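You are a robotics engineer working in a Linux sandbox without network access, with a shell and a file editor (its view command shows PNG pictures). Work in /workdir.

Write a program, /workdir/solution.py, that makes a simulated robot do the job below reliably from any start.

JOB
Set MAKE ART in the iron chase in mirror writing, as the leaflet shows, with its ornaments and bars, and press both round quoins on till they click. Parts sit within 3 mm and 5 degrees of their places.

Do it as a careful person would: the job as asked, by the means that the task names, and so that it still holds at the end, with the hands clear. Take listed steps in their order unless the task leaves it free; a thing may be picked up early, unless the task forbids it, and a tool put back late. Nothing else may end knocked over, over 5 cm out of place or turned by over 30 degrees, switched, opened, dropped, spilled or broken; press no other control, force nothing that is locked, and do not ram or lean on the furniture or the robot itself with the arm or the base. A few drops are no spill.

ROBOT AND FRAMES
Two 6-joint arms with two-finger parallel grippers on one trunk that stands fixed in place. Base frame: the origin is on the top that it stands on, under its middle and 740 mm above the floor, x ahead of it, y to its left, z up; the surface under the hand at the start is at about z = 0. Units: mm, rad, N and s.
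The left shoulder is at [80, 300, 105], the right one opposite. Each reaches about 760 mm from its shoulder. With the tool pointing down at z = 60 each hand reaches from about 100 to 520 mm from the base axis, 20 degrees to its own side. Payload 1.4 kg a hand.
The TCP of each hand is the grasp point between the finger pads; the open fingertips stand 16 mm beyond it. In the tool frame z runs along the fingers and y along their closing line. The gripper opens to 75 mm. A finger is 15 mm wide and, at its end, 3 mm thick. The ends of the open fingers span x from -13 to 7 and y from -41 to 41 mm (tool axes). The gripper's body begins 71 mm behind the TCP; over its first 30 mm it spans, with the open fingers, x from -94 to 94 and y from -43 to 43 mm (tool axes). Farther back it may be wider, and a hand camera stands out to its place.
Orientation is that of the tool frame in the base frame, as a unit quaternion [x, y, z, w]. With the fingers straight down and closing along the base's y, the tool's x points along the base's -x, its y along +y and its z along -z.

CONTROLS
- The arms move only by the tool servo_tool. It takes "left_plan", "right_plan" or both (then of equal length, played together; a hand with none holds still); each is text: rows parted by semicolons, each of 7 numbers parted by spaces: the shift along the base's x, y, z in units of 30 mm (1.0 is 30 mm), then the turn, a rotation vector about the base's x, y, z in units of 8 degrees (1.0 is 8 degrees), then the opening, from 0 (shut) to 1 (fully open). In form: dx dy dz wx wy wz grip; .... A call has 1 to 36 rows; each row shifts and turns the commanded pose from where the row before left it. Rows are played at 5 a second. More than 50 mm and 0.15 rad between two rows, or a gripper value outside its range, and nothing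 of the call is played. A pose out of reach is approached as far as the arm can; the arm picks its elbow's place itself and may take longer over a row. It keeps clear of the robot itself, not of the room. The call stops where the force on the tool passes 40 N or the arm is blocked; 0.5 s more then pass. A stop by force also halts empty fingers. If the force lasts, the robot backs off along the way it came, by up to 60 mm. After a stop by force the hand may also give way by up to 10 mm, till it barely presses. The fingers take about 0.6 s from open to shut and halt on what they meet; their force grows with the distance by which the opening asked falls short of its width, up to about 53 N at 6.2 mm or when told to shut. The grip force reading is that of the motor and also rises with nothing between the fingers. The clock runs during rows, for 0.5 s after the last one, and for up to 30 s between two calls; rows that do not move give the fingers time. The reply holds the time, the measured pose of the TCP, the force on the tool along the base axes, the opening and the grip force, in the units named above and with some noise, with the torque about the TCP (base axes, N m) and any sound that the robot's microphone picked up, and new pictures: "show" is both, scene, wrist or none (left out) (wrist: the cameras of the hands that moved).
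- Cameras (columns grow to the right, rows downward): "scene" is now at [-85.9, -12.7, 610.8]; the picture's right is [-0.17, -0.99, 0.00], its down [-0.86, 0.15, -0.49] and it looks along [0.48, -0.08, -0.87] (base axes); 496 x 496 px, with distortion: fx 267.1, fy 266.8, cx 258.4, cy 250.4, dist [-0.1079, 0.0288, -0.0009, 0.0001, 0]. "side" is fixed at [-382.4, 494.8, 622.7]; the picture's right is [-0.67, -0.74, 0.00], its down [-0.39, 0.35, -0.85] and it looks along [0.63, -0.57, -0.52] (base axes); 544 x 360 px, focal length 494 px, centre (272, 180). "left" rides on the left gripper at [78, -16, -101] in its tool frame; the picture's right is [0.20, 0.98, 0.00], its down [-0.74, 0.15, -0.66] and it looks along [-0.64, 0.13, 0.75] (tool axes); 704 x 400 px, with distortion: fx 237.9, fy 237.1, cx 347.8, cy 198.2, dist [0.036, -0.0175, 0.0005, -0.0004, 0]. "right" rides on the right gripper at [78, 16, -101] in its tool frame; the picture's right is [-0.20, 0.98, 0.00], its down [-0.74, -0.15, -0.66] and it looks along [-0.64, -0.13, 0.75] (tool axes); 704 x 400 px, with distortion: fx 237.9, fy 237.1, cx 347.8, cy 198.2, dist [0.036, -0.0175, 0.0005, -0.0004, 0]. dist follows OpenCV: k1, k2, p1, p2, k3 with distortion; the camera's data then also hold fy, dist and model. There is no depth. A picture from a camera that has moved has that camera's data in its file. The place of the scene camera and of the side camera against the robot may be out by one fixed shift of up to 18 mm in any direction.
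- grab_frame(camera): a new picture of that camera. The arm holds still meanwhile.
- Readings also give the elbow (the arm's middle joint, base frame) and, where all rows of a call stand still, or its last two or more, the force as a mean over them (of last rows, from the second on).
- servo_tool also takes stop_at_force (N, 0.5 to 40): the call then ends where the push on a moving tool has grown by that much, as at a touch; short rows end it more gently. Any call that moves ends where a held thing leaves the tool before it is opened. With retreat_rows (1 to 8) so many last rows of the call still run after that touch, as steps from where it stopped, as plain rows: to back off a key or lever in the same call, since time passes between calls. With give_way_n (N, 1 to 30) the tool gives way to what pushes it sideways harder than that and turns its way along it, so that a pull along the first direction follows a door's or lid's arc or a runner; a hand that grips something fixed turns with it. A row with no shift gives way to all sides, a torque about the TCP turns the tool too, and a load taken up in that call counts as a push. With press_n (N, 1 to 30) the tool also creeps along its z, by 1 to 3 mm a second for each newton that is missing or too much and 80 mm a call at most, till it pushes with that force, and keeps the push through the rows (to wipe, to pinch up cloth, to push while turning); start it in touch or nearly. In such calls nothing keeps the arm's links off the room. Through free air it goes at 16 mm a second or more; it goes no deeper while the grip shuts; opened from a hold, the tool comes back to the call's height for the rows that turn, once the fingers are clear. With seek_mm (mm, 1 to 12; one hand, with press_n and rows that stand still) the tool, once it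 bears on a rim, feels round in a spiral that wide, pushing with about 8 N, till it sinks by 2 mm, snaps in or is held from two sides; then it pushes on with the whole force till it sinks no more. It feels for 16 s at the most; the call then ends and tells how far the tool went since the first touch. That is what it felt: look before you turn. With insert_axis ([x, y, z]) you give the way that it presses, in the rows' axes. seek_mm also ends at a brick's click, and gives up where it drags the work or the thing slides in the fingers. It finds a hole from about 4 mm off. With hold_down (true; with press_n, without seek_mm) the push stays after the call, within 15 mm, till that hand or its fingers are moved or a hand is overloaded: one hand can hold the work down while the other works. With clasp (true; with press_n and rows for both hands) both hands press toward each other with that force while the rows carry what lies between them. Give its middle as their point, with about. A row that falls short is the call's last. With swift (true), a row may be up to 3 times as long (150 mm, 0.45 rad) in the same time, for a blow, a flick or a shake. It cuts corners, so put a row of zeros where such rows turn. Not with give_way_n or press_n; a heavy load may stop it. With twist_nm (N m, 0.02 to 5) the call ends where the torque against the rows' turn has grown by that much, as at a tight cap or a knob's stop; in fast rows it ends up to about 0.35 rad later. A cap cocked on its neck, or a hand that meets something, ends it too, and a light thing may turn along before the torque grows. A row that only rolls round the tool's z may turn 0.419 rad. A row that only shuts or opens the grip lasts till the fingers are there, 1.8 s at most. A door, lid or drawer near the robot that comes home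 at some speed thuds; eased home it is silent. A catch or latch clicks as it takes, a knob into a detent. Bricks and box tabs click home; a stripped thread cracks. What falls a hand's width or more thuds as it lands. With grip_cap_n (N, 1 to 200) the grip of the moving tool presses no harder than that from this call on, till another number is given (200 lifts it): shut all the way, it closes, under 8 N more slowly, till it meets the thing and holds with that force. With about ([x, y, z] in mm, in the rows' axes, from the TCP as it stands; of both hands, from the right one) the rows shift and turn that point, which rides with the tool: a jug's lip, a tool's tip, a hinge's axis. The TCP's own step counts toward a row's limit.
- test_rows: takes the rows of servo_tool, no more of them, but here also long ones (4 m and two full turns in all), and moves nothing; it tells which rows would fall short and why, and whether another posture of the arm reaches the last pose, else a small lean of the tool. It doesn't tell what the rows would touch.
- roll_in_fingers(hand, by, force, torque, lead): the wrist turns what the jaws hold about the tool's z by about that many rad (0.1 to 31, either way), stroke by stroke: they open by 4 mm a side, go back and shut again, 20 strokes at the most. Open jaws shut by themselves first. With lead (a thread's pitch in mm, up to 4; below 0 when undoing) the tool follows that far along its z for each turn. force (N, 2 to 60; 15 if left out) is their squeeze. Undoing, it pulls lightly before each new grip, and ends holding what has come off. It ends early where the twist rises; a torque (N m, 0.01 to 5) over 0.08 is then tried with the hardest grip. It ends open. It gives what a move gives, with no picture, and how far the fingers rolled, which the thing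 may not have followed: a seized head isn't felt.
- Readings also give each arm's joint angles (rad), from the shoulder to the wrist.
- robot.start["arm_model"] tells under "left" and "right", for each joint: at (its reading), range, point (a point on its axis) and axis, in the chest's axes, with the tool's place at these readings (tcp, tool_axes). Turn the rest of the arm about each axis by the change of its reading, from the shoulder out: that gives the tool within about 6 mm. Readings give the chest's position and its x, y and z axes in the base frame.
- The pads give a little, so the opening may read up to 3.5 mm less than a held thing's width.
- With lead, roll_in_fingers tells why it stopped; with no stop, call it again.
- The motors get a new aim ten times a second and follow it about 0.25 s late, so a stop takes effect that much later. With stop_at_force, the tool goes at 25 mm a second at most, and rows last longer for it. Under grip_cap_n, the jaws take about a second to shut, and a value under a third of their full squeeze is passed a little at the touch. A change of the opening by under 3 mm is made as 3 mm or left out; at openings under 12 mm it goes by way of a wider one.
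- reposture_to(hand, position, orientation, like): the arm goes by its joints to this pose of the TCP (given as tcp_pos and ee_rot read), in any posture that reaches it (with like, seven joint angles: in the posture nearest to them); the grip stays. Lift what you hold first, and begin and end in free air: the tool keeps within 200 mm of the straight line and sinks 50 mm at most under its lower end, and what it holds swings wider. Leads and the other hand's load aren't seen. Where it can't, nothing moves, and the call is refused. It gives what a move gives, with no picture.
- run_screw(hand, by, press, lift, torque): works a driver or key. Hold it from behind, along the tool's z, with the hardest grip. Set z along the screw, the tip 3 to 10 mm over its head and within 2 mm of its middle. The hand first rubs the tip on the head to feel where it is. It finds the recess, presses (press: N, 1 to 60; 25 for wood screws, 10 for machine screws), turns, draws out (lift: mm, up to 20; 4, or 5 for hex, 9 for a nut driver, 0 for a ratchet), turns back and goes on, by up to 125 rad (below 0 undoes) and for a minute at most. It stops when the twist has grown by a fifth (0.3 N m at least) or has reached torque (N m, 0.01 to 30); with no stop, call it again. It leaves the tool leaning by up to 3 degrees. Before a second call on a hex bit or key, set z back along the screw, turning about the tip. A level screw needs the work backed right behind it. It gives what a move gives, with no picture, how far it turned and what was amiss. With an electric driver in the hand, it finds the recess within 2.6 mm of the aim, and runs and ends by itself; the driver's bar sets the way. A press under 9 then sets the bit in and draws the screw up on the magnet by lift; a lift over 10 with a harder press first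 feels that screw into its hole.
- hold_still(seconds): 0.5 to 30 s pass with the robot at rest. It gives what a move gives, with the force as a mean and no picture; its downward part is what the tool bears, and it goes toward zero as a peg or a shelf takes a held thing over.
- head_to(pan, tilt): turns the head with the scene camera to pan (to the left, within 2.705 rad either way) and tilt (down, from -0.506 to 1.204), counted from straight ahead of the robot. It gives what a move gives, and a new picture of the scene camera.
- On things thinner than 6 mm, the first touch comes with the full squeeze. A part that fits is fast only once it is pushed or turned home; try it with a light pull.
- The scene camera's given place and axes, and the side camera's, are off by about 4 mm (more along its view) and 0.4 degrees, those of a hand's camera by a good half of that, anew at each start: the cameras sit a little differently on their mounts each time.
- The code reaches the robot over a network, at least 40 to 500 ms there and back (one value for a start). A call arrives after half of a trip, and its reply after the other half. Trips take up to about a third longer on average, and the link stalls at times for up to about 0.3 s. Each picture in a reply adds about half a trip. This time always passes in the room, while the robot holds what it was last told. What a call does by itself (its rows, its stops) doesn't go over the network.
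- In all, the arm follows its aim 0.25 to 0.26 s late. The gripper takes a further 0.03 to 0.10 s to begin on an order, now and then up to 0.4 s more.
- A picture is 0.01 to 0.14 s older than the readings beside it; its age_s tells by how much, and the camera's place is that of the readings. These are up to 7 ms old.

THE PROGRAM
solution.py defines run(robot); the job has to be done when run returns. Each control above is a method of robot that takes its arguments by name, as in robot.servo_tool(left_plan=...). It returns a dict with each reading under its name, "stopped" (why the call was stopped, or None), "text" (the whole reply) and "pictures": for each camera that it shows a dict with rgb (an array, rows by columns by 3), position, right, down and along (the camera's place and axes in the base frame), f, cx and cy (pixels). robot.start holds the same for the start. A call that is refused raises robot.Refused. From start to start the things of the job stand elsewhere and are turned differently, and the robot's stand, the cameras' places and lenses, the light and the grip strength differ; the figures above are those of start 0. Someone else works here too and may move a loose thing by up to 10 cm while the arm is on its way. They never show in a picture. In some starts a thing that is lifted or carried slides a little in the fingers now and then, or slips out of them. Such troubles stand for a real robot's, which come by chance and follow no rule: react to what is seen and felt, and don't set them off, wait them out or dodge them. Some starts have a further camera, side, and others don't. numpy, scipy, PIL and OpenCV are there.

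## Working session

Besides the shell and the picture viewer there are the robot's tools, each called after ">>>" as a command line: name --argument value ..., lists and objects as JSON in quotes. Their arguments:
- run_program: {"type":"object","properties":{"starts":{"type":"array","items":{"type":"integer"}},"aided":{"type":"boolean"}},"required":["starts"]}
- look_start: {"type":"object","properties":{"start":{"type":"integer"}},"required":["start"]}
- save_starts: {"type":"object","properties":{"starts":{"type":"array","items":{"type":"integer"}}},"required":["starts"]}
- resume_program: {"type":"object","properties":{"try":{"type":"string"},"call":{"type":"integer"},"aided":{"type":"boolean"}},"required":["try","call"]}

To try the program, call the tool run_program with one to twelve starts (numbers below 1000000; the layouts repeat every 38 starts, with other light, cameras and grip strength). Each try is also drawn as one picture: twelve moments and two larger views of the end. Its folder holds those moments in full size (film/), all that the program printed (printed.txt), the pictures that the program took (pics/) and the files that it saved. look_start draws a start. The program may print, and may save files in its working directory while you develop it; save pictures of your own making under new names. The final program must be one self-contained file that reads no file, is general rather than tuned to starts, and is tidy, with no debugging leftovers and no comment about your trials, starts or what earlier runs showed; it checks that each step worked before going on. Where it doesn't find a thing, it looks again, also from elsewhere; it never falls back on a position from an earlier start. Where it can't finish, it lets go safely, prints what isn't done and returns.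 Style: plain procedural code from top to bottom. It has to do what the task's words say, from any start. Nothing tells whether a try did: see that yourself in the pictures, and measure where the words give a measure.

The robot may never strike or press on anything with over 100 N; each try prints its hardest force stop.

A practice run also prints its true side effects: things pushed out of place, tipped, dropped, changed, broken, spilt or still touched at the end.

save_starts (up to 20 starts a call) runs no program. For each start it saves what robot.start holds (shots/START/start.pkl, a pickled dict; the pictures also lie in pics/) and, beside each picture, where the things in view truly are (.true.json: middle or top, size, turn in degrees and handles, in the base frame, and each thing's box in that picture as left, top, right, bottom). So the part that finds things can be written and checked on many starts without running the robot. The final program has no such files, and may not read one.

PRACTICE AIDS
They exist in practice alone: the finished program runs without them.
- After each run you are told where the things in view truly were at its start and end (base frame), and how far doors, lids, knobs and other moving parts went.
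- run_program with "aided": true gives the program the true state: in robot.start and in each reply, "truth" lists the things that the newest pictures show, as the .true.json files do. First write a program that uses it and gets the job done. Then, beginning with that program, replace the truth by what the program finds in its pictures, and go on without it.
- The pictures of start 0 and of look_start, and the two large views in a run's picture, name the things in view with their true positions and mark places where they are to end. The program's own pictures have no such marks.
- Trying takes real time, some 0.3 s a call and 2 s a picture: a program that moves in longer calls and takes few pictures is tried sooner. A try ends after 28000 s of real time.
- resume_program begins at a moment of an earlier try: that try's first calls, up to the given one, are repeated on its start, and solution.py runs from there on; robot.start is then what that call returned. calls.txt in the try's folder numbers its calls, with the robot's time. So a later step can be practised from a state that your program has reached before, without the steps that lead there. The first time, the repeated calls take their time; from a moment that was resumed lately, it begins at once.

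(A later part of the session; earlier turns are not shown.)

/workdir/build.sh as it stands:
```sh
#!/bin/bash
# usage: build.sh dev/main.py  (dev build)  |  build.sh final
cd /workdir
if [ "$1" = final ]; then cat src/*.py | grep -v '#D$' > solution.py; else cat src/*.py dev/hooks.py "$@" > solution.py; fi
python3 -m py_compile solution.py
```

View /workdir/v/a.png

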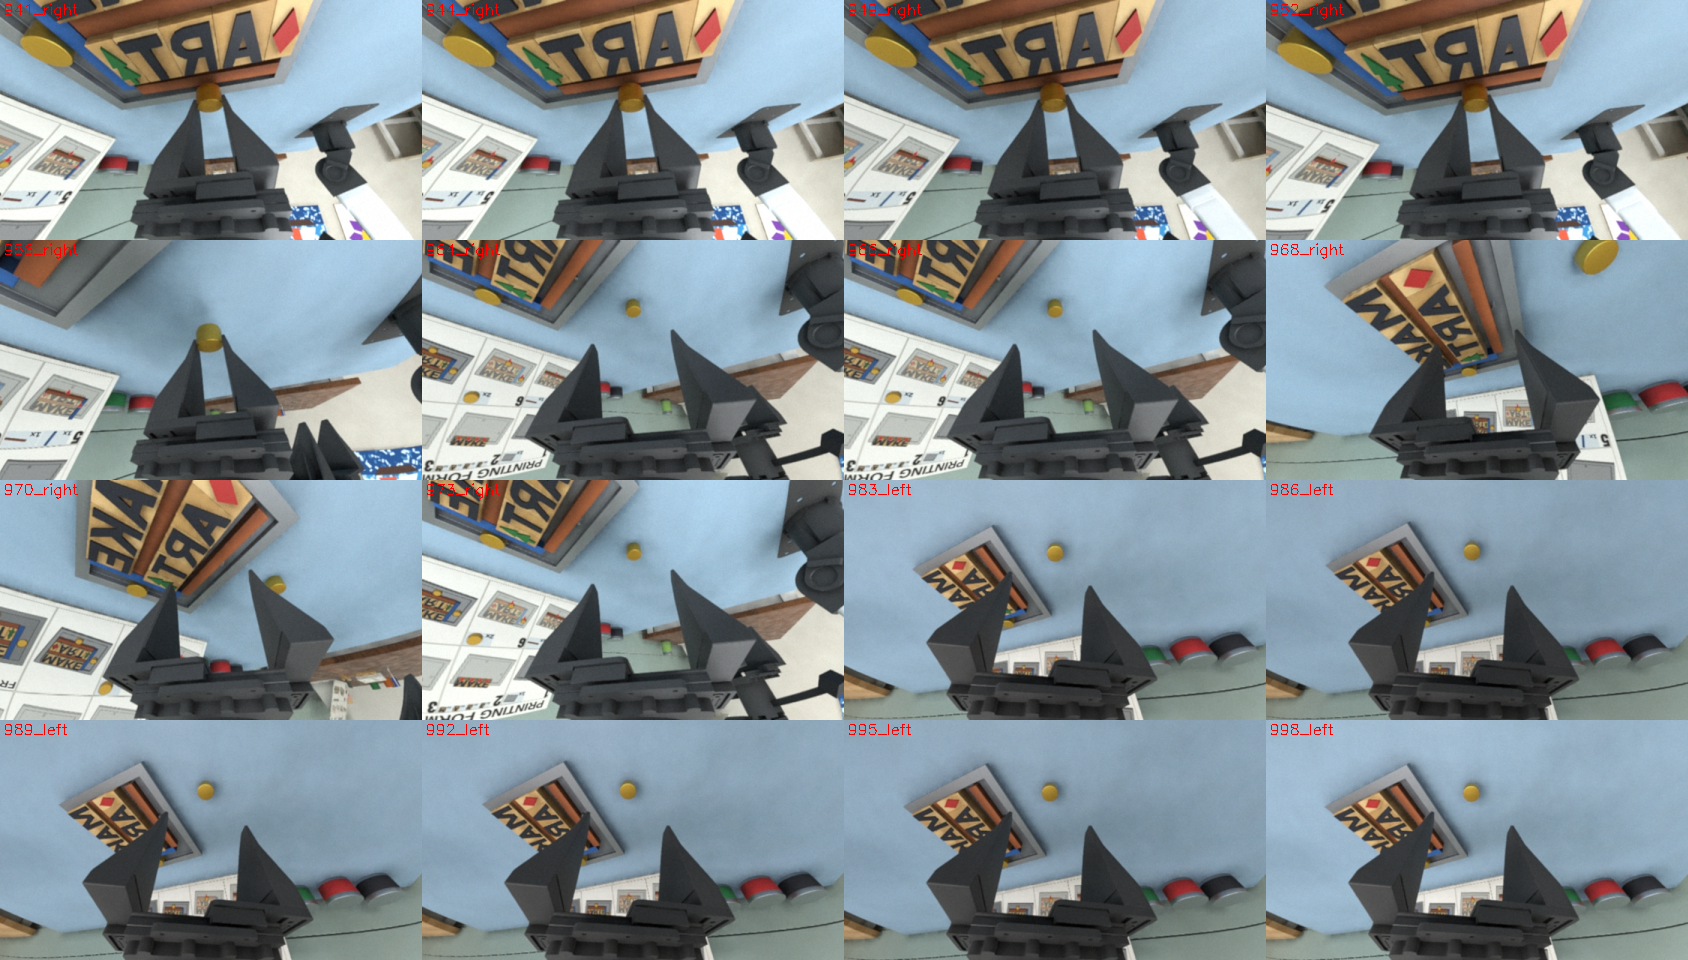

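```bash
cd /workdir; python3 - <<'EOF'
import cv2,numpy as np,json
ims=[]
for k in (791,793,796,806,808,810):
    im=cv2.imread(f'runs/048_start2042/pics/{k}_right.png')[70:210,190:500]
    j=json.load(open(f'runs/048_start2042/pics/{k}_right.json')); print(k,j['position'],j['along'])
    ims.append(cv2.putText(cv2.resize(im,None,fx=2.7,fy=2.7,interpolation=cv2.INTER_CUBIC),str(k),(5,20),0,.7,(0,0,255),2))
cv2.imwrite('v/a.png',np.vstack([np.hstack(ims[i:i+2]) for i in (0,2,4)]))
EOF
sed -n 85,200p src/50_move.py; sed -n 59,92p src/30_edges.py
```

```text
791 [328.6, -49.3, 112.7] [0.0008, 0.9106, -0.4135]
793 [329.5, -46.0, 102.8] [-0.0122, 0.9087, -0.4172]
796 [328.8, -47.3, 111.5] [-0.005, 0.9138, -0.4062]
806 [329.0, -50.1, 113.6] [0.0031, 0.9068, -0.4214]
808 [330.7, -44.5, 101.6] [-0.0103, 0.908, -0.4189]
810 [330.0, -46.8, 111.0] [-0.0024, 0.9114, -0.4116]
def friction(arm, q):
    return FRICTION + PER_REACH * np.linalg.norm(fk(arm.hand, q)[:2, 3] - BASE[arm.hand][:2])


def follow(job, arm, path, ease_off=True):
    """Takes the arm through true joint angles, with commands that make up for friction and backlash.
    ease_off first takes back what the command lies beyond something that the hand has met."""
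    here, play, lead, commands = true_joints(job, arm), arm.play, arm.aim - arm.q, []
    if ease_off:
        lead = np.clip(lead, *1.5 * friction(arm, here))
    for q in path:
        step, (back, forth) = q - here, friction(arm, q)
        moving = np.abs(step) > (.0008, .001, .0015, .0015, .002, .003)
        needed = np.where(step > 0, np.maximum(forth, lead - step / 2), np.minimum(back, lead - step / 2))
        lead, play = np.where(moving, needed, lead), np.where(moving, -np.sign(step) * BACKLASH, play)
        if not commands:
            commands.append(here - job.belief[arm.slots] - play + lead)
        here = np.where(moving, q, here)
        commands.append(here - job.belief[arm.slots] - play + lead)
    return send(job, arm, commands)


def runs_free(arm):
    """Notes that the hand touches nothing, so that the command can't lie much beyond the friction."""
    lead, band = arm.aim - arm.q, friction(arm, arm.q)
    arm.aim = arm.q + np.clip(.8 * lead + .2 * np.clip(lead, *band), *2.5 * band)


def slacken(job, arm):
    """Puts the command of each joint in the middle of its friction, where the joint holds best."""
    send(job, arm, [arm.q + friction(arm, arm.q).mean(0)])


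def straight(hand, start, goal, step):
    """Joint angles along the straight line between two poses of the tool, so many mm apart."""
    way, turn = goal[:3, 3] - start[:3, 3], turn_of(goal[:3, :3] @ start[:3, :3].T)
    count = int(max(np.linalg.norm(way) / step, np.linalg.norm(turn) / .06)) + 1
    return list(ik(hand, np.array([frame(rot(turn * share) @ start[:3, :3], start[:3, 3] + way * share)
                                   for share in np.linspace(0, 1, count + 1)[1:]])))


def glide(job, arm, goal, step=8., ease_off=True):
    return follow(job, arm, straight(arm.hand, tool_pose(job, arm), goal, step), ease_off)


def fine_joints(hand, q, goal, slack=0.):
    """Joint angles that give the fingertips their place and turn in goal while base and elbow stay as in q, and
    the shoulder too if that leaves the height within slack. The hand tilts a little, but as friction holds those
    joints fast, the move ends more exactly than one of all joints."""
    for which in (WRIST, WRIST + SHOULDER):
        found = q.copy()
        for _ in range(4):
            pose, origins, axes = chain(hand, found)
            tip = apply(pose, TIP)
            off = np.r_[turn_of(goal[:3, :3] @ pose[:3, :3].T)[2], apply(goal, TIP) - tip]
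            slopes = np.c_[axes[:, 2], np.cross(axes, tip - origins)][which, :len(which)]
            found[which] += np.clip(np.linalg.solve(slopes.T, off[:len(which)]), -.2, .2)
        if abs(off[3]) < slack:
            break
    return found


def above(arm, goal, up):
    """The pose so far over the goal from which a fine move gets there without a tilt."""
    return fk(arm.hand, fine_joints(arm.hand, ik(arm.hand, goal), raised(goal, up)))


def creep(job, arm, goal, which=SHOULDER + WRIST, slack=0., ease_off=True):
    """Makes a fine move, or only the share that some joints have in it."""
    here = true_joints(job, arm)
    there = np.where(np.isin(range(6), which), fine_joints(arm.hand, here, goal, slack), here)
    rows = int(np.linalg.norm((fk(arm.hand, there) - fk(arm.hand, here))[:3, 3]) / 4) + 1
    return follow(job, arm, np.linspace(here, there, rows + 1)[1:], ease_off)


def miss(job, arm, goal):
    """How far the fingertips are from a pose, sideways and upward. A turn counts as it shows 50 mm away."""
    pose = tool_pose(job, arm)
    off, turn = apply(pose, TIP) - apply(goal, TIP), turn_of(pose[:3, :3] @ goal[:3, :3].T)
    return max(np.linalg.norm(off[:2]), 50 * abs(turn[2])), off[2]


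def settle(job, arm, goal, within, slack=2.5):
    """Moves the tool to a pose and corrects it by the readings. Tells whether it got there or met something."""
    for attempt in range(6):
        aside, over = miss(job, arm, goal)
        fine = fine_joints(arm.hand, true_joints(job, arm), goal, slack)
        near = np.linalg.norm(twist_between(goal, fk(arm.hand, fine))[3:]) < .03 + .008 * attempt
        trace('settle', job, arm, attempt, aside, over, near)  #D
        if near and aside < within + .3 * attempt and abs(over) < slack + .2 * attempt:
            return True
        if attempt == 5 or attempt > 0 and over > slack + (6.5 if attempt == 1 else 2.5):
            trace('say', job, 'BLOCKED' if attempt < 5 else 'UNSETTLED', aside, over)  #D
            return aside < within + 3 and abs(over) < slack + 2.5
        if near:
            reply = creep(job, arm, goal, slack=slack, ease_off=attempt == 0)
        else:
            reply = glide(job, arm, goal, ease_off=attempt == 0)
        if reply['stopped']:
            return False


def lead_for(hand, q, point, force):
    """How far the commands must lie beyond the joints for a point of the tool to push with a force."""
    pose, origins, axes = chain(hand, q)
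    return np.cross(axes, apply(pose, point) - origins) @ force / STIFFNESS


def bear(job, arm, point, force):
    """Pushes with a point of the tool with a force, given along the base's axes, and eases off again."""
    lead = lead_for(arm.hand, true_joints(job, arm), point, force)
    ramp = list(np.linspace(0, 1, int(np.linalg.norm(force) / 3) + 4)[1:])
    rest = arm.q + np.clip(arm.aim - arm.q, *friction(arm, arm.q))
    if send(job, arm, [rest + share * lead for share in ramp + [1] * 4 + ramp[::-2]] + [arm.q])['stopped']:
        send(job, arm, np.linspace(arm.aim, arm.q, 5)[1:])

def edges_of(kind, eye, plain=False):
    """The edges of a thing that an eye sees, both in the thing's frame. plain leaves a block's glyph out."""
    if kind == 'chase':
        edges = np.vstack([outline(corners(*OUTER, WALL_TOP), 3), outline(corners(*OUTER, 0), 12),
                           outline(corners(*INNER, WALL_TOP), 3)])
        return edges[~hidden(eye, edges[:, :3], chase_boxes(np.eye(4)))]
    x, y, z = np.array(SIZE[kind]) * (.5, .5, 1)
    if kind == 'quoin':
        toward, spread = np.arctan2(eye[1], eye[0]), np.arccos(min(1., x / np.hypot(*eye[:2])))
        top, foot = circle(0, 0, z, x - .3, 48), circle(0, 0, 0, QUOIN_FOOT, 32)
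        flanks = [line((x * np.cos(a), x * np.sin(a), 8), (x * np.cos(a), x * np.sin(a), z), 1.5)
                  for a in (toward - spread, toward + spread)]
        top = top if eye[2] > z else top[top[:, :2] @ eye[:2] > x * x]
        if eye[2] < 0:
            return np.vstack([top, foot, circle(0, 0, 0, BORE, 12)] + flanks)
        return np.vstack([top, foot[foot[:, :2] @ eye[:2] > QUOIN_FOOT * (x + .35 * eye[2])]] + flanks)
    step, x, y, z = (2, x, y, z) if kind in GLYPHS else (2.5, x - .25, y - .25, z - .25)
    top, foot = corners(x, y, z), corners(x, y, 0)
    edges = np.vstack([outline(top, step), outline(foot, step)] + [line(a, b, step) for a, b in zip(top, foot)])
    edges = edges[~hidden(eye, edges[:, :3], [box(np.eye(4), (-x, -y, 0), (x, y, z))])]
    if plain or kind not in GLYPHS:
        return edges
    glyph = np.vstack([outline([(*p, GLYPH_TOP) for p in shape], step) for shape in GLYPHS[kind]])
    glyph[(eye[0] - glyph[:, 0]) * glyph[:, 4] > (eye[1] - glyph[:, 1]) * glyph[:, 3], 2] = z
    outward = np.r_[np.full(len(edges), -1.2), np.full(len(glyph), 1.2)][:, None]
    edges, mask = np.vstack([edges, glyph]), glyph_mask(kind)
    beside = edges[:, :2] + outward * np.c_[edges[:, 4], -edges[:, 3]]
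    covered = np.zeros(len(edges), bool)
    for height in np.linspace(z, GLYPH_TOP, 3):
        on_ray = beside + (eye[:2] - beside) * np.maximum(height - edges[:, 2:3], 0) / (eye[2] - edges[:, 2:3])
        cell = np.clip(np.rint((on_ray + 30) * 5).astype(int), 0, 300)
        covered |= (mask[cell[:, 1], cell[:, 0]] > 0) & (edges[:, 2] > z - .1)
    return edges[~covered]
```

View /workdir/v/a.png

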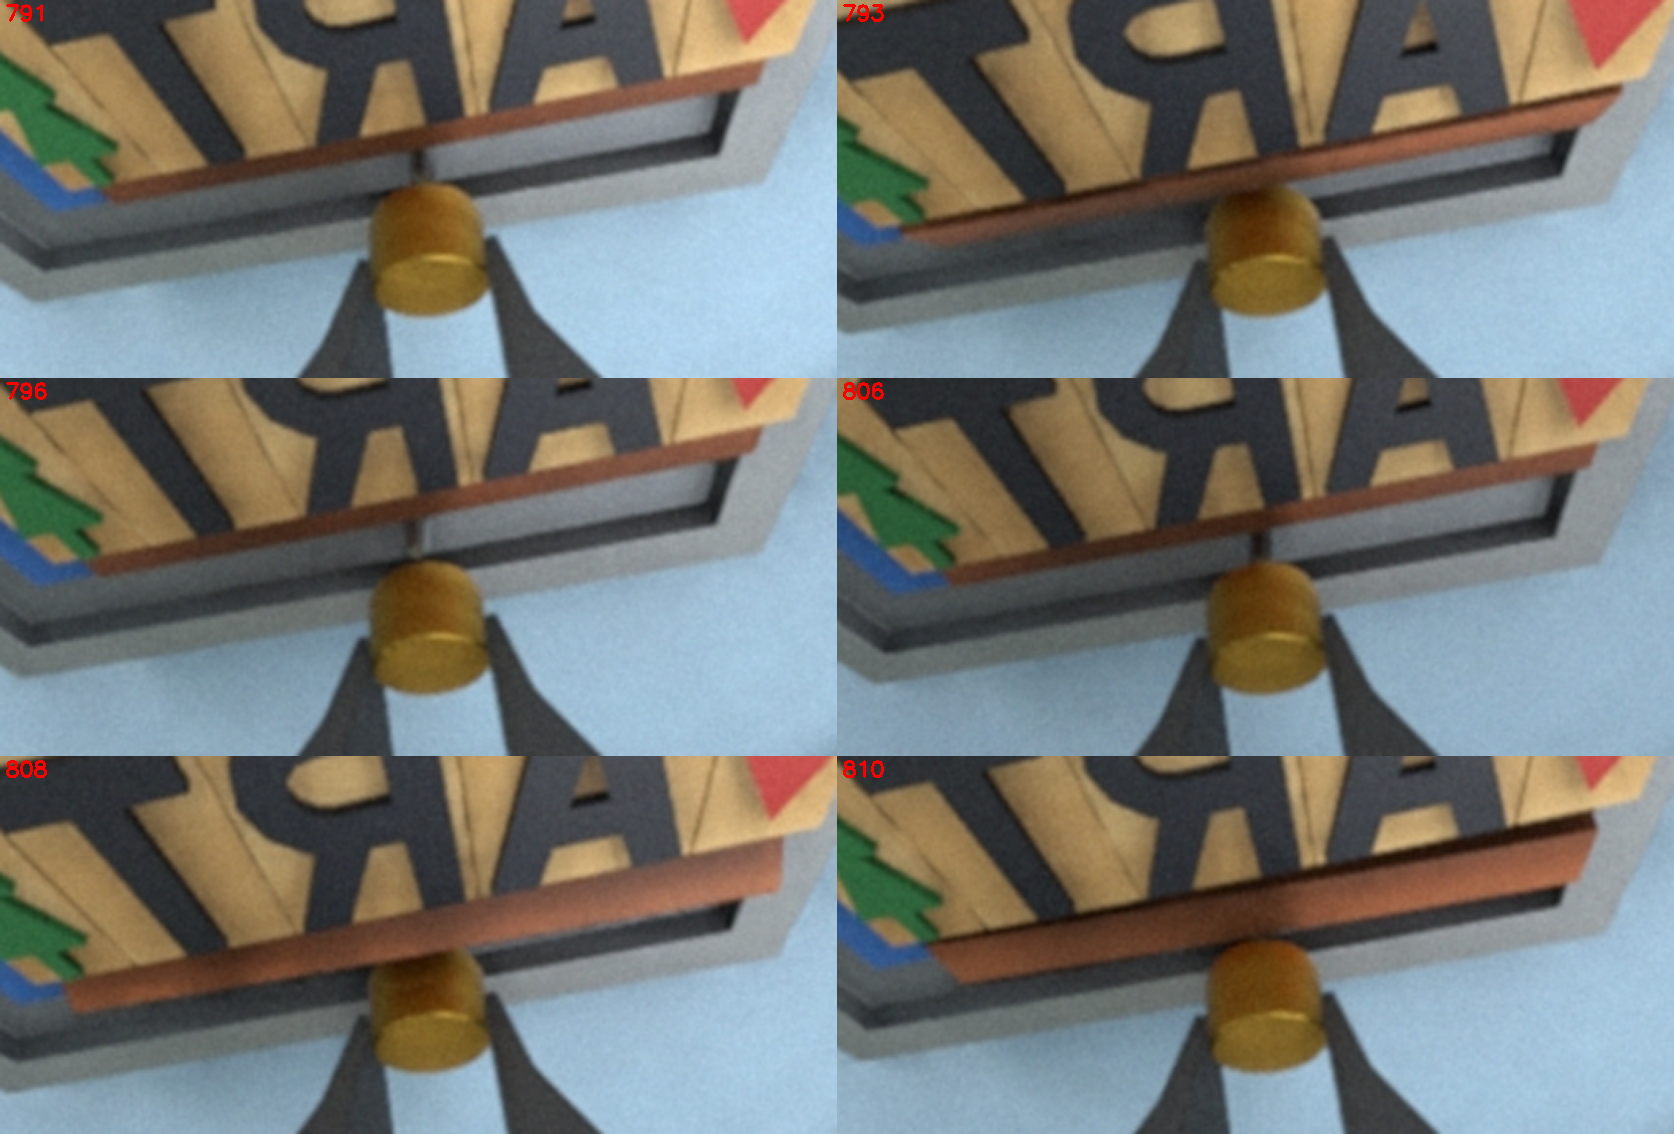

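```bash
cd /workdir; for r in runs/03[4-9]_* runs/04[01]_*; do [ -f $r/trace.txt ] && { echo "== $r"; grep -E "PLAN quoin|peck|\] quoin [0-9]|lick" $r/trace.txt | sed -E 's/^\[[0-9]+ [0-9]+s\] //' | cut -c1-90 | tr '\n' '|' | sed 's/  */ /g' | cut -c1-700; echo; }; done 2>/dev/null | head -90; cat dev/main.py
```

```text
== runs/034_start104

== runs/034_start105

== runs/034_start20
PLAN quoin [ 104.38 -387.52] right 9.77 26 32 17.25|

== runs/034_start28

== runs/034_start38

== runs/034_start39

== runs/034_start41

== runs/034_start52

== runs/034_start66

== runs/034_start67

== runs/034_start74

== runs/035_start102
PLAN quoin right 0.22 26 46 0.36 None|peck [-0.5 0. ] [0. 0.]|quoin 8 [-1.06 -0.11 -0.39]|quoin 26 [-1.21 -0.1 -0.45]|PLAN quoin right 0.0 26 46 0.0 None|peck [ 0. -0.5] [0. 0.]|quoin 8 [0.57 0.62 0.35]|quoin 26 [0.41 0.73 0.14]|

== runs/035_start112
PLAN quoin right 0.0 26 46 0.0 None|peck [-0.5 0. ] [0. 0.]|quoin 8 [ 0.64 -0.69 0.15]|quoin 26 [ 0.91 -0.76 -0.11]|PLAN quoin right 0.0 26 46 0.0 None|peck [ 0. -0.5] [0. 0.]|quoin 8 [ 0.29 1.74 -0.77]|quoin 26 [ 0.43 1.85 -0.94]|

== runs/035_start142
PLAN quoin right 0.87 26 46 1.22 None|peck [-0.5 0. ] [0. 0.]|quoin 8 [-2.1 -0.46 10.38]|peck [-0.5 0. ] [-0.8 -0.23]|quoin 8 [-0.91 -0.75 10.42]|peck [-1.3 0. ] [-1.01 -0.6 ]|quoin 8 [-1.73 -0.05 0.8 ]|quoin 26 [-1.84 -0.01 -0. ]|PLAN quoin right 1.95 26 46 1.95 None|peck [ 0. -0.5] [0. 0.]|quoin 8 [-0.51 -0.83 0.83]|quoin 26 [-0.48 -1.16 0.87]|

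== runs/035_start143
PLAN quoin right 0.0 26 46 0.1 None|peck [-0.5 0. ] [0. 0.]|quoin 8 [-0.05 -0.23 0.4 ]|quoin 26 [ 0.03 -0.16 0.32]|quoin 33 [ 0.1 -0.02 0.43]|PLAN quoin right 0.0 26 46 0.0 None|peck [ 0. -0.5] [0. 0.]|quoin 8 [0.52 0.73 4.36]|quoin 26 [0.41 0.93 4.79]|

== runs/035_start181
PLAN quoin right 0.0 26 46 0.12 None|peck [-0.5 0. ] [0. 0.]|quoin 8 [-0.37 -0.05 -0.2 ]|quoin 26 [-0.34 -0.08 -0.17]|PLAN quoin right 0.0 26 46 0.0 None|peck [ 0. -0.5] [0. 0.]|quoin 8 [-0.16 0.44 5.07]|quoin 26 [-0.17 0.45 5.51]|peck [ 0. -0.5] [-0.08 0.47]|quoin 8 [-0.06 0.58 0.44]|quoin 26 [-0.06 0.69 0.37]|

== runs/035_start51
PLAN quoin right 0.0 26 46 0.0 None|peck [-0.5 0. ] [0. 0.]|quoin 8 [-0.38 0.23 0.32]|quoin 26 [-0.44 0.22 0.65]|PLAN quoin right 0.0 26 46 0.42 None|peck [ 0. -0.5] [0. 0.]|quoin 8 [-0.29 -0.34 -0.08]|quoin 26 [-0.34 -0.39 -0.01]|quoin 33 [-0.61 -0.57 0.49]|

== runs/035_start67
PLAN quoin right 0.22 26 46 0.23 None|peck [-0.5 0. ] [0. 0.]|quoin 8 [-0.65 -0. 0.25]|quoin 26 [-0.82 0.13 0.14]|PLAN quoin right 0.0 26 46 0.0 None|peck [ 0. -0.5] [0. 0.]|quoin 8 [-0.15 0.21 0.83]|quoin 26 [-0.23 0.34 0.86]|quoin 33 [-0.28 0.43 0.83]|

== runs/035_start76
PLAN quoin right 0.0 26 46 0.08 None|PLAN quoin right 0.0 26 46 0.08 None|peck [-0.5 0. ] [0. 0.]|quoin 8 [-0.39 -0.08 -0.39]|quoin 26 [-0.38 -0.11 -0.24]|PLAN quoin right 0.0 26 46 0.0 None|peck [ 0. -0.5] [0. 0.]|quoin 8 [0.2 0.11 1.21]|quoin 26 [0.11 0.24 1.21]|

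== runs/035_start77
PLAN quoin left 0.0 26 46 0.0 None|peck [-0.5 0. ] [0. 0.]|quoin 8 [-0.46 -0.24 -0.11]|quoin 26 [-0.41 -0.31 -0.05]|PLAN quoin left 0.0 26 46 0.52 None|peck [ 0. -0.5] [0. 0.]|quoin 8 [-0.1 -0.46 -0.35]|quoin 26 [-0.05 -0.54 -0.42]|

== runs/035_start79
PLAN quoin right 0.68 26 46 1.58 None|peck [-0.5 0. ] [0. 0.]|quoin 8 [1.64 1.74 3.34]|quoin 26 [1.61 1.87 3.26]|PLAN quoin right 0.87 26 46 0.87 None|peck [ 0. -0.5] [0. 0.]|quoin 8 [-0.38 -0.87 8.71]|peck [ 0. -0.5] [-0.19 -0.19]|quoin 8 [0.69 0.38 5.81]|quoin 26 [0.64 0.37 5.83]|peck [ 0. -1.3] [0.13 0.25]|quoin 8 [ 0.46 -0.32 6.01]|quoin 26 [ 0.44 -0.31 6.1 ]|peck [ 0. -0.5] [0.35 0.74]|quoin 8 [ 0.16 -0.05 1.28]|quoin 26 [0.23 0.39 1.3 ]|

== runs/035_start90
PLAN quoin right 0.0 26 46 0.0 None|peck [-0.5 0. ] [0. 0.]|quoin 8 [ 0.33 -0.49 0.64]|quoin 26 [ 0.34 -0.47 0.67]|PLAN quoin right 0.87 26 46 0.87 None|peck [ 0. -0.5] [0. 0.]|quoin 8 [0.17 0.76 0.87]|quoin 26 [0.15 0.74 0.93]|quoin 33 [0.12 0.82 0.94]|

== runs/038_start11

== runs/038_start19

== runs/038_start32

== runs/038_start4

== runs/039_start11
PLAN quoin (np.float64(48.0), np.float64(6.0)) left 10.27 26 46 21.5|

== runs/039_start19

== runs/039_start32

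== runs/039_start4
PLAN quoin (np.float64(48.0), np.float64(0.0)) left 7.8 26 46 19.25|

== runs/040_start19
PLAN quoin (np.float64(48.0), np.float64(11.0)) right 16.6 26 46 28.49|PLAN quoin (np.float64(48.0), np.float64(11.0)) right 16.6 26 46 34.61|PLAN quoin (np.float64(48.0), np.float64(-6.0)) right 10.27 26 46 25.44|

== runs/040_start32
PLAN quoin (np.float64(48.0), np.float64(-11.0)) left 16.6 26 46 27.64|

RESUME = None
def resumed(job):
    return load_job(job.robot, RESUME) if RESUME else job
```

```bash
cd /workdir; ./build.sh dev/main.py; python3 - <<'EOF'
import pickle,glob
f=sorted(glob.glob('runs/047_start27/truths.pkl'))[0]
T=pickle.load(open(f,'rb')); print(T[20][2][:2])
EOF
```

```text
[{'name': 'iron chase', 'centre': [267.0, -120.0, 8.0], 'size': [205.0, 168.0, 15.0], 'yaw': -3.0, 'tilt': 0, 'foot_top_z': [0.0, 15.0]}, {'name': 'letter m block', 'centre': [386.0, 74.0, 12.0], 'size': [40.0, 42.0, 23.0], 'yaw': -106.0, 'tilt': 0, 'foot_top_z': [0.0, 23.0]}]
```

>>> run_program --starts '[2042,2080,2118,79,142,2156]' --aided true

```text
start 2042: the program ran to its end; ended at 1669 s after 1021 calls; force stops 0; side effects: none; picture: runs/049_start2042/film.png
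truly, at the start (base frame, mm): iron chase middle [346.0, 14.0, 8.0], turned -175.0 degrees; letter m block middle [489.0, 280.0, 12.0], turned 74.0 degrees; letter a block middle [147.0, 292.0, 12.0], turned 124.0 degrees; letter k block middle [335.0, -123.0, 12.0], turned -143.0 degrees; letter e block middle [396.0, 205.0, 12.0], turned -20.0 degrees; diamond ornament block middle [79.0, 29.0, 12.0], turned -7.0 degrees; letter a block middle [293.0, 259.0, 12.0], turned -15.0 degrees; letter r block middle [184.0, 96.0, 12.0], turned -7.0 degrees; letter t block middle [342.0, 405.0, 12.0], turned -1.0 degrees; tree ornament block middle [294.0, 184.0, 12.0], turned 0.0 degrees; long spacing bar middle [167.0, -161.0, 7.0], turned -96.0 degrees; long spacing bar middle [408.0, -402.0, 7.0], turned 3.0 degrees; side bar middle [509.0, -247.0, 7.0], turned 147.0 degrees; round quoin middle [419.0, -207.0, 10.0], turned -177.0 degrees; round quoin middle [490.0, -33.0, 10.0], turned 126.0 degrees; ink tin middle [699.0, 320.0, 28.0], turned 0.0 degrees
truly, at the end (base frame, mm): iron chase middle [346.0, 14.0, 8.0], turned -175.0 degrees; letter m block middle [282.0, -41.0, 17.0], turned -175.0 degrees; letter a block middle [293.0, 16.0, 17.0], turned -175.0 degrees; letter k block middle [352.0, -35.0, 17.0], turned -175.0 degrees; letter e block middle [382.0, -32.0, 17.0], turned -175.0 degrees; diamond ornament block middle [267.0, 14.0, 17.0], turned -175.0 degrees; letter a block middle [319.0, -38.0, 17.0], turned -175.0 degrees; letter r block middle [326.0, 19.0, 17.0], turned -175.0 degrees; letter t block middle [357.0, 22.0, 17.0], turned -175.0 degrees; tree ornament block middle [382.0, 24.0, 17.0], turned -175.0 degrees; long spacing bar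 middle [323.0, 47.0, 12.0], turned -175.0 degrees; long spacing bar middle [327.0, -9.0, 12.0], turned 5.0 degrees; side bar middle [402.0, 3.0, 12.0], turned -86.0 degrees; round quoin middle [422.0, 6.0, 15.0], turned 81.0 degrees; round quoin middle [321.0, 68.0, 15.0], turned 149.0 degrees
Trying again: lost sight of the chase
Trying again: lost sight of the quoin
Trying again: the quoin does not go onto its pin
Trying again: the quoin was laid aside and has to be read anew
The form is set and both quoins have clicked.

start 2080: the program ran to its end; ended at 1445 s after 740 calls; force stops 0; side effects: none; picture: runs/049_start2080/film.png
truly, at the start (base frame, mm): iron chase middle [346.0, 14.0, 8.0], turned -175.0 degrees; letter m block middle [489.0, 280.0, 12.0], turned 74.0 degrees; letter a block middle [147.0, 292.0, 12.0], turned 124.0 degrees; letter k block middle [335.0, -123.0, 12.0], turned -143.0 degrees; letter e block middle [396.0, 205.0, 12.0], turned -20.0 degrees; diamond ornament block middle [79.0, 29.0, 12.0], turned -7.0 degrees; letter a block middle [293.0, 259.0, 12.0], turned -15.0 degrees; letter r block middle [184.0, 96.0, 12.0], turned -7.0 degrees; letter t block middle [342.0, 405.0, 12.0], turned -1.0 degrees; tree ornament block middle [294.0, 184.0, 12.0], turned 0.0 degrees; long spacing bar middle [167.0, -161.0, 7.0], turned -96.0 degrees; long spacing bar middle [408.0, -402.0, 7.0], turned 3.0 degrees; side bar middle [509.0, -247.0, 7.0], turned 147.0 degrees; round quoin middle [419.0, -207.0, 10.0], turned -177.0 degrees; round quoin middle [490.0, -33.0, 10.0], turned 126.0 degrees; ink tin middle [699.0, 320.0, 28.0], turned 0.0 degrees
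truly, at the end (base frame, mm): iron chase middle [346.0, 14.0, 8.0], turned -175.0 degrees; letter m block middle [282.0, -41.0, 17.0], turned -175.0 degrees; letter a block middle [293.0, 16.0, 17.0], turned -175.0 degrees; letter k block middle [352.0, -35.0, 17.0], turned -175.0 degrees; letter e block middle [383.0, -32.0, 17.0], turned -175.0 degrees; diamond ornament block middle [267.0, 14.0, 17.0], turned -175.0 degrees; letter a block middle [319.0, -38.0, 17.0], turned -175.0 degrees; letter r block middle [326.0, 19.0, 17.0], turned -175.0 degrees; letter t block middle [357.0, 22.0, 17.0], turned -175.0 degrees; tree ornament block middle [382.0, 24.0, 17.0], turned -175.0 degrees; long spacing bar middle [323.0, 47.0, 12.0], turned -175.0 degrees; long spacing bar middle [327.0, -9.0, 12.0], turned 5.0 degrees; side bar middle [402.0, 4.0, 12.0], turned -85.0 degrees; round quoin middle [422.0, 6.0, 15.0], turned 99.0 degrees; round quoin middle [321.0, 68.0, 15.0], turned 149.0 degrees
The form is set and both quoins have clicked.

start 2118: the program ran to its end; ended at 1275 s after 736 calls; force stops 0; side effects: none; picture: runs/049_start2118/film.png
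truly, at the start (base frame, mm): iron chase middle [346.0, 14.0, 8.0], turned -175.0 degrees; letter m block middle [489.0, 280.0, 12.0], turned 74.0 degrees; letter a block middle [147.0, 292.0, 12.0], turned 124.0 degrees; letter k block middle [335.0, -123.0, 12.0], turned -143.0 degrees; letter e block middle [396.0, 205.0, 12.0], turned -20.0 degrees; diamond ornament block middle [79.0, 29.0, 12.0], turned -7.0 degrees; letter a block middle [293.0, 259.0, 12.0], turned -15.0 degrees; letter r block middle [184.0, 96.0, 12.0], turned -7.0 degrees; letter t block middle [342.0, 405.0, 12.0], turned -1.0 degrees; tree ornament block middle [294.0, 184.0, 12.0], turned 0.0 degrees; long spacing bar middle [167.0, -161.0, 7.0], turned -96.0 degrees; long spacing bar middle [408.0, -402.0, 7.0], turned 3.0 degrees; side bar middle [509.0, -247.0, 7.0], turned 147.0 degrees; round quoin middle [419.0, -207.0, 10.0], turned -177.0 degrees; round quoin middle [490.0, -33.0, 10.0], turned 126.0 degrees; ink tin middle [699.0, 320.0, 28.0], turned 0.0 degrees
truly, at the end (base frame, mm): iron chase middle [346.0, 14.0, 8.0], turned -175.0 degrees; letter m block middle [282.0, -41.0, 17.0], turned -175.0 degrees; letter a block middle [294.0, 16.0, 17.0], turned -175.0 degrees; letter k block middle [352.0, -35.0, 17.0], turned -175.0 degrees; letter e block middle [383.0, -32.0, 17.0], turned -175.0 degrees; diamond ornament block middle [267.0, 14.0, 17.0], turned 5.0 degrees; letter a block middle [319.0, -38.0, 17.0], turned -175.0 degrees; letter r block middle [327.0, 19.0, 17.0], turned -175.0 degrees; letter t block middle [358.0, 22.0, 17.0], turned -175.0 degrees; tree ornament block middle [382.0, 24.0, 17.0], turned -175.0 degrees; long spacing bar middle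 [323.0, 47.0, 12.0], turned -175.0 degrees; long spacing bar middle [327.0, -9.0, 12.0], turned 5.0 degrees; side bar middle [402.0, 4.0, 12.0], turned -85.0 degrees; round quoin middle [422.0, 6.0, 15.0], turned 103.0 degrees; round quoin middle [321.0, 68.0, 15.0], turned 162.0 degrees
Trying again: lost sight of the E
The form is set and both quoins have clicked.

start 79: the program ran to its end; ended at 1813 s after 994 calls; force stops 0; side effects: none; picture: runs/049_start79/film.png
truly, at the start (base frame, mm): iron chase middle [313.0, 120.0, 8.0], turned -6.0 degrees; letter m block middle [133.0, 421.0, 12.0], turned 54.0 degrees; letter a block middle [322.0, 306.0, 12.0], turned 92.0 degrees; letter k block middle [389.0, 465.0, 12.0], turned 143.0 degrees; letter e block middle [487.0, 182.0, 12.0], turned -19.0 degrees; diamond ornament block middle [150.0, 329.0, 12.0], turned 103.0 degrees; letter a block middle [530.0, 404.0, 12.0], turned 66.0 degrees; letter r block middle [93.0, 112.0, 12.0], turned -9.0 degrees; letter t block middle [314.0, 485.0, 12.0], turned -51.0 degrees; tree ornament block middle [477.0, 20.0, 12.0], turned 25.0 degrees; long spacing bar middle [138.0, -153.0, 7.0], turned -107.0 degrees; long spacing bar middle [416.0, -290.0, 7.0], turned 154.0 degrees; side bar middle [291.0, -71.0, 7.0], turned -163.0 degrees; round quoin middle [450.0, -125.0, 10.0], turned 109.0 degrees; round quoin middle [471.0, -56.0, 10.0], turned 78.0 degrees; leaflet middle [647.0, 65.0, 133.0], turned -91.0 degrees
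truly, at the end (base frame, mm): iron chase middle [313.0, 120.0, 8.0], turned -6.0 degrees; letter m block middle [386.0, 161.0, 17.0], turned -6.0 degrees; letter a block middle [349.0, 165.0, 17.0], turned -6.0 degrees; letter k block middle [316.0, 169.0, 17.0], turned -6.0 degrees; letter e block middle [285.0, 172.0, 17.0], turned -6.0 degrees; diamond ornament block middle [390.0, 104.0, 17.0], turned -6.0 degrees; letter a block middle [364.0, 107.0, 17.0], turned -6.0 degrees; letter r block middle [330.0, 111.0, 17.0], turned -6.0 degrees; letter t block middle [299.0, 114.0, 17.0], turned -6.0 degrees; tree ornament block middle [274.0, 117.0, 17.0], turned -6.0 degrees; long spacing bar middle [335.0, 138.0, 12.0], turned -6.0 degrees; long spacing bar middle [329.0, 83.0, 12.0], turned 174.0 degrees; side bar middle [260.0, 139.0, 12.0], turned -96.0 degrees; round quoin middle [239.0, 142.0, 15.0], turned 9.0 degrees; round quoin middle [327.0, 61.0, 15.0], turned 134.0 degrees
Trying again: lost sight of the R
Trying again: the fingers met something beside the R
Trying again: the fingers met something beside the R
The form is set and both quoins have clicked.

start 142: the program ran to its end; ended at 1305 s after 726 calls; force stops 0; side effects: none; picture: runs/049_start142/film.png
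truly, at the start (base frame, mm): iron chase middle [346.0, 14.0, 8.0], turned -175.0 degrees; letter m block middle [489.0, 280.0, 12.0], turned 74.0 degrees; letter a block middle [147.0, 292.0, 12.0], turned 124.0 degrees; letter k block middle [335.0, -123.0, 12.0], turned -143.0 degrees; letter e block middle [396.0, 205.0, 12.0], turned -20.0 degrees; diamond ornament block middle [79.0, 29.0, 12.0], turned -7.0 degrees; letter a block middle [293.0, 259.0, 12.0], turned -15.0 degrees; letter r block middle [184.0, 96.0, 12.0], turned -7.0 degrees; letter t block middle [342.0, 405.0, 12.0], turned -1.0 degrees; tree ornament block middle [294.0, 184.0, 12.0], turned 0.0 degrees; long spacing bar middle [167.0, -161.0, 7.0], turned -96.0 degrees; long spacing bar middle [408.0, -402.0, 7.0], turned 3.0 degrees; side bar middle [509.0, -247.0, 7.0], turned 147.0 degrees; round quoin middle [419.0, -207.0, 10.0], turned -177.0 degrees; round quoin middle [490.0, -33.0, 10.0], turned 126.0 degrees; ink tin middle [699.0, 320.0, 28.0], turned 0.0 degrees
truly, at the end (base frame, mm): iron chase middle [346.0, 14.0, 8.0], turned -175.0 degrees; letter m block middle [282.0, -41.0, 17.0], turned -175.0 degrees; letter a block middle [293.0, 16.0, 17.0], turned -175.0 degrees; letter k block middle [352.0, -35.0, 17.0], turned -175.0 degrees; letter e block middle [383.0, -32.0, 17.0], turned -175.0 degrees; diamond ornament block middle [267.0, 14.0, 17.0], turned 5.0 degrees; letter a block middle [319.0, -38.0, 17.0], turned -175.0 degrees; letter r block middle [326.0, 19.0, 17.0], turned -175.0 degrees; letter t block middle [357.0, 22.0, 17.0], turned -175.0 degrees; tree ornament block middle [382.0, 24.0, 17.0], turned -175.0 degrees; long spacing bar middle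 [327.0, -9.0, 12.0], turned -175.0 degrees; long spacing bar middle [323.0, 47.0, 12.0], turned 5.0 degrees; side bar middle [402.0, 4.0, 12.0], turned -85.0 degrees; round quoin middle [422.0, 6.0, 15.0], turned 94.0 degrees; round quoin middle [321.0, 68.0, 15.0], turned -167.0 degrees
The form is set and both quoins have clicked.

start 2156: the program ran to its end; ended at 1392 s after 769 calls; force stops 0; side effects: none; picture: runs/049_start2156/film.png
truly, at the start (base frame, mm): iron chase middle [346.0, 14.0, 8.0], turned -175.0 degrees; letter m block middle [489.0, 280.0, 12.0], turned 74.0 degrees; letter a block middle [147.0, 292.0, 12.0], turned 124.0 degrees; letter k block middle [335.0, -123.0, 12.0], turned -143.0 degrees; letter e block middle [396.0, 205.0, 12.0], turned -20.0 degrees; diamond ornament block middle [79.0, 29.0, 12.0], turned -7.0 degrees; letter a block middle [293.0, 259.0, 12.0], turned -15.0 degrees; letter r block middle [184.0, 96.0, 12.0], turned -7.0 degrees; letter t block middle [342.0, 405.0, 12.0], turned -1.0 degrees; tree ornament block middle [294.0, 184.0, 12.0], turned 0.0 degrees; long spacing bar middle [167.0, -161.0, 7.0], turned -96.0 degrees; long spacing bar middle [408.0, -402.0, 7.0], turned 3.0 degrees; side bar middle [509.0, -247.0, 7.0], turned 147.0 degrees; round quoin middle [419.0, -207.0, 10.0], turned -177.0 degrees; round quoin middle [490.0, -33.0, 10.0], turned 126.0 degrees; ink tin middle [699.0, 320.0, 28.0], turned 0.0 degrees
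truly, at the end (base frame, mm): iron chase middle [346.0, 14.0, 8.0], turned -175.0 degrees; letter m block middle [282.0, -41.0, 17.0], turned -175.0 degrees; letter a block middle [294.0, 16.0, 17.0], turned -175.0 degrees; letter k block middle [352.0, -35.0, 17.0], turned -175.0 degrees; letter e block middle [383.0, -32.0, 17.0], turned -175.0 degrees; diamond ornament block middle [267.0, 14.0, 17.0], turned -175.0 degrees; letter a block middle [319.0, -38.0, 17.0], turned -175.0 degrees; letter r block middle [327.0, 19.0, 17.0], turned -175.0 degrees; letter t block middle [358.0, 22.0, 17.0], turned -175.0 degrees; tree ornament block middle [382.0, 24.0, 17.0], turned -175.0 degrees; long spacing bar middle [323.0, 47.0, 12.0], turned -175.0 degrees; long spacing bar middle [327.0, -9.0, 12.0], turned 5.0 degrees; side bar middle [402.0, 3.0, 12.0], turned -85.0 degrees; round quoin middle [321.0, 68.0, 15.0], turned -69.0 degrees; round quoin middle [422.0, 6.0, 15.0], turned 106.0 degrees
Trying again: lost sight of the quoin
The form is set and both quoins have clicked.
```

```bash
cd /workdir; for r in runs/049_*; do echo "== $r"; grep -E "PLAN quoin|peck|\] quoin [0-9]|lick|JUDGE" $r/trace.txt | sed -E 's/^\[[0-9]+ [0-9]+s\] //' | cut -c1-90 | tr '\n' '|' | sed 's/  */ /g' | cut -c1-1700; echo; done
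```

```text
== runs/049_start142
PLAN quoin right 0.87 26 46 1.23 None|peck [-0.5 0. ] [0. 0.]|quoin 8 [-0.73 0.17 0.45]|quoin 26 [-1.23 -0.15 0.45]|PLAN quoin right 1.95 26 46 1.95 None|peck [ 0. -0.5] [0. 0.]|quoin 8 [-0.47 -0.69 1.16]|quoin 26 [-0.42 -0.68 1.12]|JUDGE worst 1.27 []|

== runs/049_start2042
PLAN quoin right 0.87 26 46 1.22 None|PLAN quoin right 0.87 26 46 0.92 None|peck [-0.5 0. ] [0. 0.]|quoin 8 [-7.83 -0.14 7.96]|peck [-0.5 0. ] [-1.5 -0.07]|quoin 8 [-5.29 -1.06 10.61]|peck [-1.3 0. ] [-3. -0.6]|quoin 8 [-0.26 0.09 11.17]|peck [-0.5 0. ] [-2.48 -0.55]|quoin 8 [ 0.98 1.01 11.49]|peck [-0.5 1.3] [-1.74 -0.05]|quoin 8 [-0.22 1.09 11.44]|peck [-0.5 -1.3] [-1.6 -0.15]|quoin 8 [ 0.53 -0.98 11.33]|peck [0.5 0. ] [-1.08 0.01]|quoin 8 [ 0.5 -0.25 11.13]|peck [-0.5 0. ] [-1.09 -0.12]|quoin 8 [-0.24 -0.05 11.5 ]|peck [-2. 1.5] [-0.96 -0.14]|quoin 8 [-5.36 1.42 11.53]|peck [-2. -1.5] [-2.46 -0.18]|quoin 8 [-0.8 -1.6 11.41]|peck [-0.5 0. ] [-1.86 -0.24]|quoin 8 [ 0.47 0.42 11.24]|peck [-0.5 0. ] [-1.38 -0.03]|quoin 8 [-1.29 -0.67 11.24]|PLAN quoin right 1.95 26 46 3.05 None|peck [-0.5 0. ] [0. 0.]|quoin 8 [-0.43 0.01 1.27]|quoin 26 [-0.48 0.04 1.43]|quoin 33 [-0.34 -0.02 1.41]|PLAN quoin right 1.95 26 46 1.95 None|peck [ 0. -0.5] [0. 0.]|quoin 8 [-0.41 -0.96 0.58]|quoin 26 [-0.19 -0.75 0.96]|JUDGE worst 1.27 []|

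== runs/049_start2080
PLAN quoin right 0.87 26 46 1.22 None|peck [-0.5 0. ] [0. 0.]|quoin 8 [-0.59 0.03 0.49]|quoin 26 [-0.92 -0.06 0.33]|PLAN quoin right 1.95 26 46 1.95 None|peck [ 0. -0.5] [0. 0.]|quoin 8 [-0.6 -0.84 1.15]|quoin 26 [-0.69 -1.09 1.15]|JUDGE worst 1.27 []|

== runs/049_start2118
PLAN quoin right 0.87 26 46 1.24 None|peck [-0.5 0. ] [0. 0.]|quoin 8 [-0.58 -0. 0.61]|quoin 26 [-0.79 -0.03 0.55]|PLAN quoin right 1.95 26 46 1.95 None|peck [ 0. -0.5] [0. 0.]|quoin 8 [-0.67 -1.56 0.16]|quoin 26 [-0.66 -1.93 0.15]|JUDGE worst 0.88 []|

== runs/049_start2156
PLAN quoin right 0.87 26 46 1.22 None|PLAN quoin right 1.95 26 46 1.95 None|peck [-0.5 0. ] [0. 0.]|quoin 8 [-1.34 0.1 0.27]|quoin 26 [-1.62 -0. 0.36]|quoin 33 [-2.03 0.07 0.33]|PLAN quoin right 0.87 26 46 0.87 None|peck [ 0. -0.5] [0. 0.]|quoin 8 [-0.36 -0.36 0.39]|quoin 26 [-0.4 -0.47 0.47]|quoin 33 [-0.5 -0.69 0.47]|JUDGE worst 1.09 []|

== runs/049_start79
PLAN quoin right 0.68 26 46 1.56 None|peck [-0.5 0. ] [0. 0.]|quoin 8 [-0.2 -1.04 -0.07]|quoin 26 [1.19 0.29 1.87]|PLAN quoin right 0.87 26 46 0.87 None|peck [ 0. -0.5] [0. 0.]|quoin 8 [-0.05 -0.62 6.53]|quoin 26 [-0.1 -0.53 6.47]|peck [ 0. -0.5] [-0.05 -0.01]|quoin 8 [-0.24 -0.95 6.78]|quoin 26 [-0.26 -0.8 6.73]|peck [ 0. -1.3] [-0.18 -0.17]|quoin 8 [ 0.04 -1.03 2.47]|quoin 26 [ 0.11 -0.87 2.48]|JUDGE worst 1.46 []|
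```

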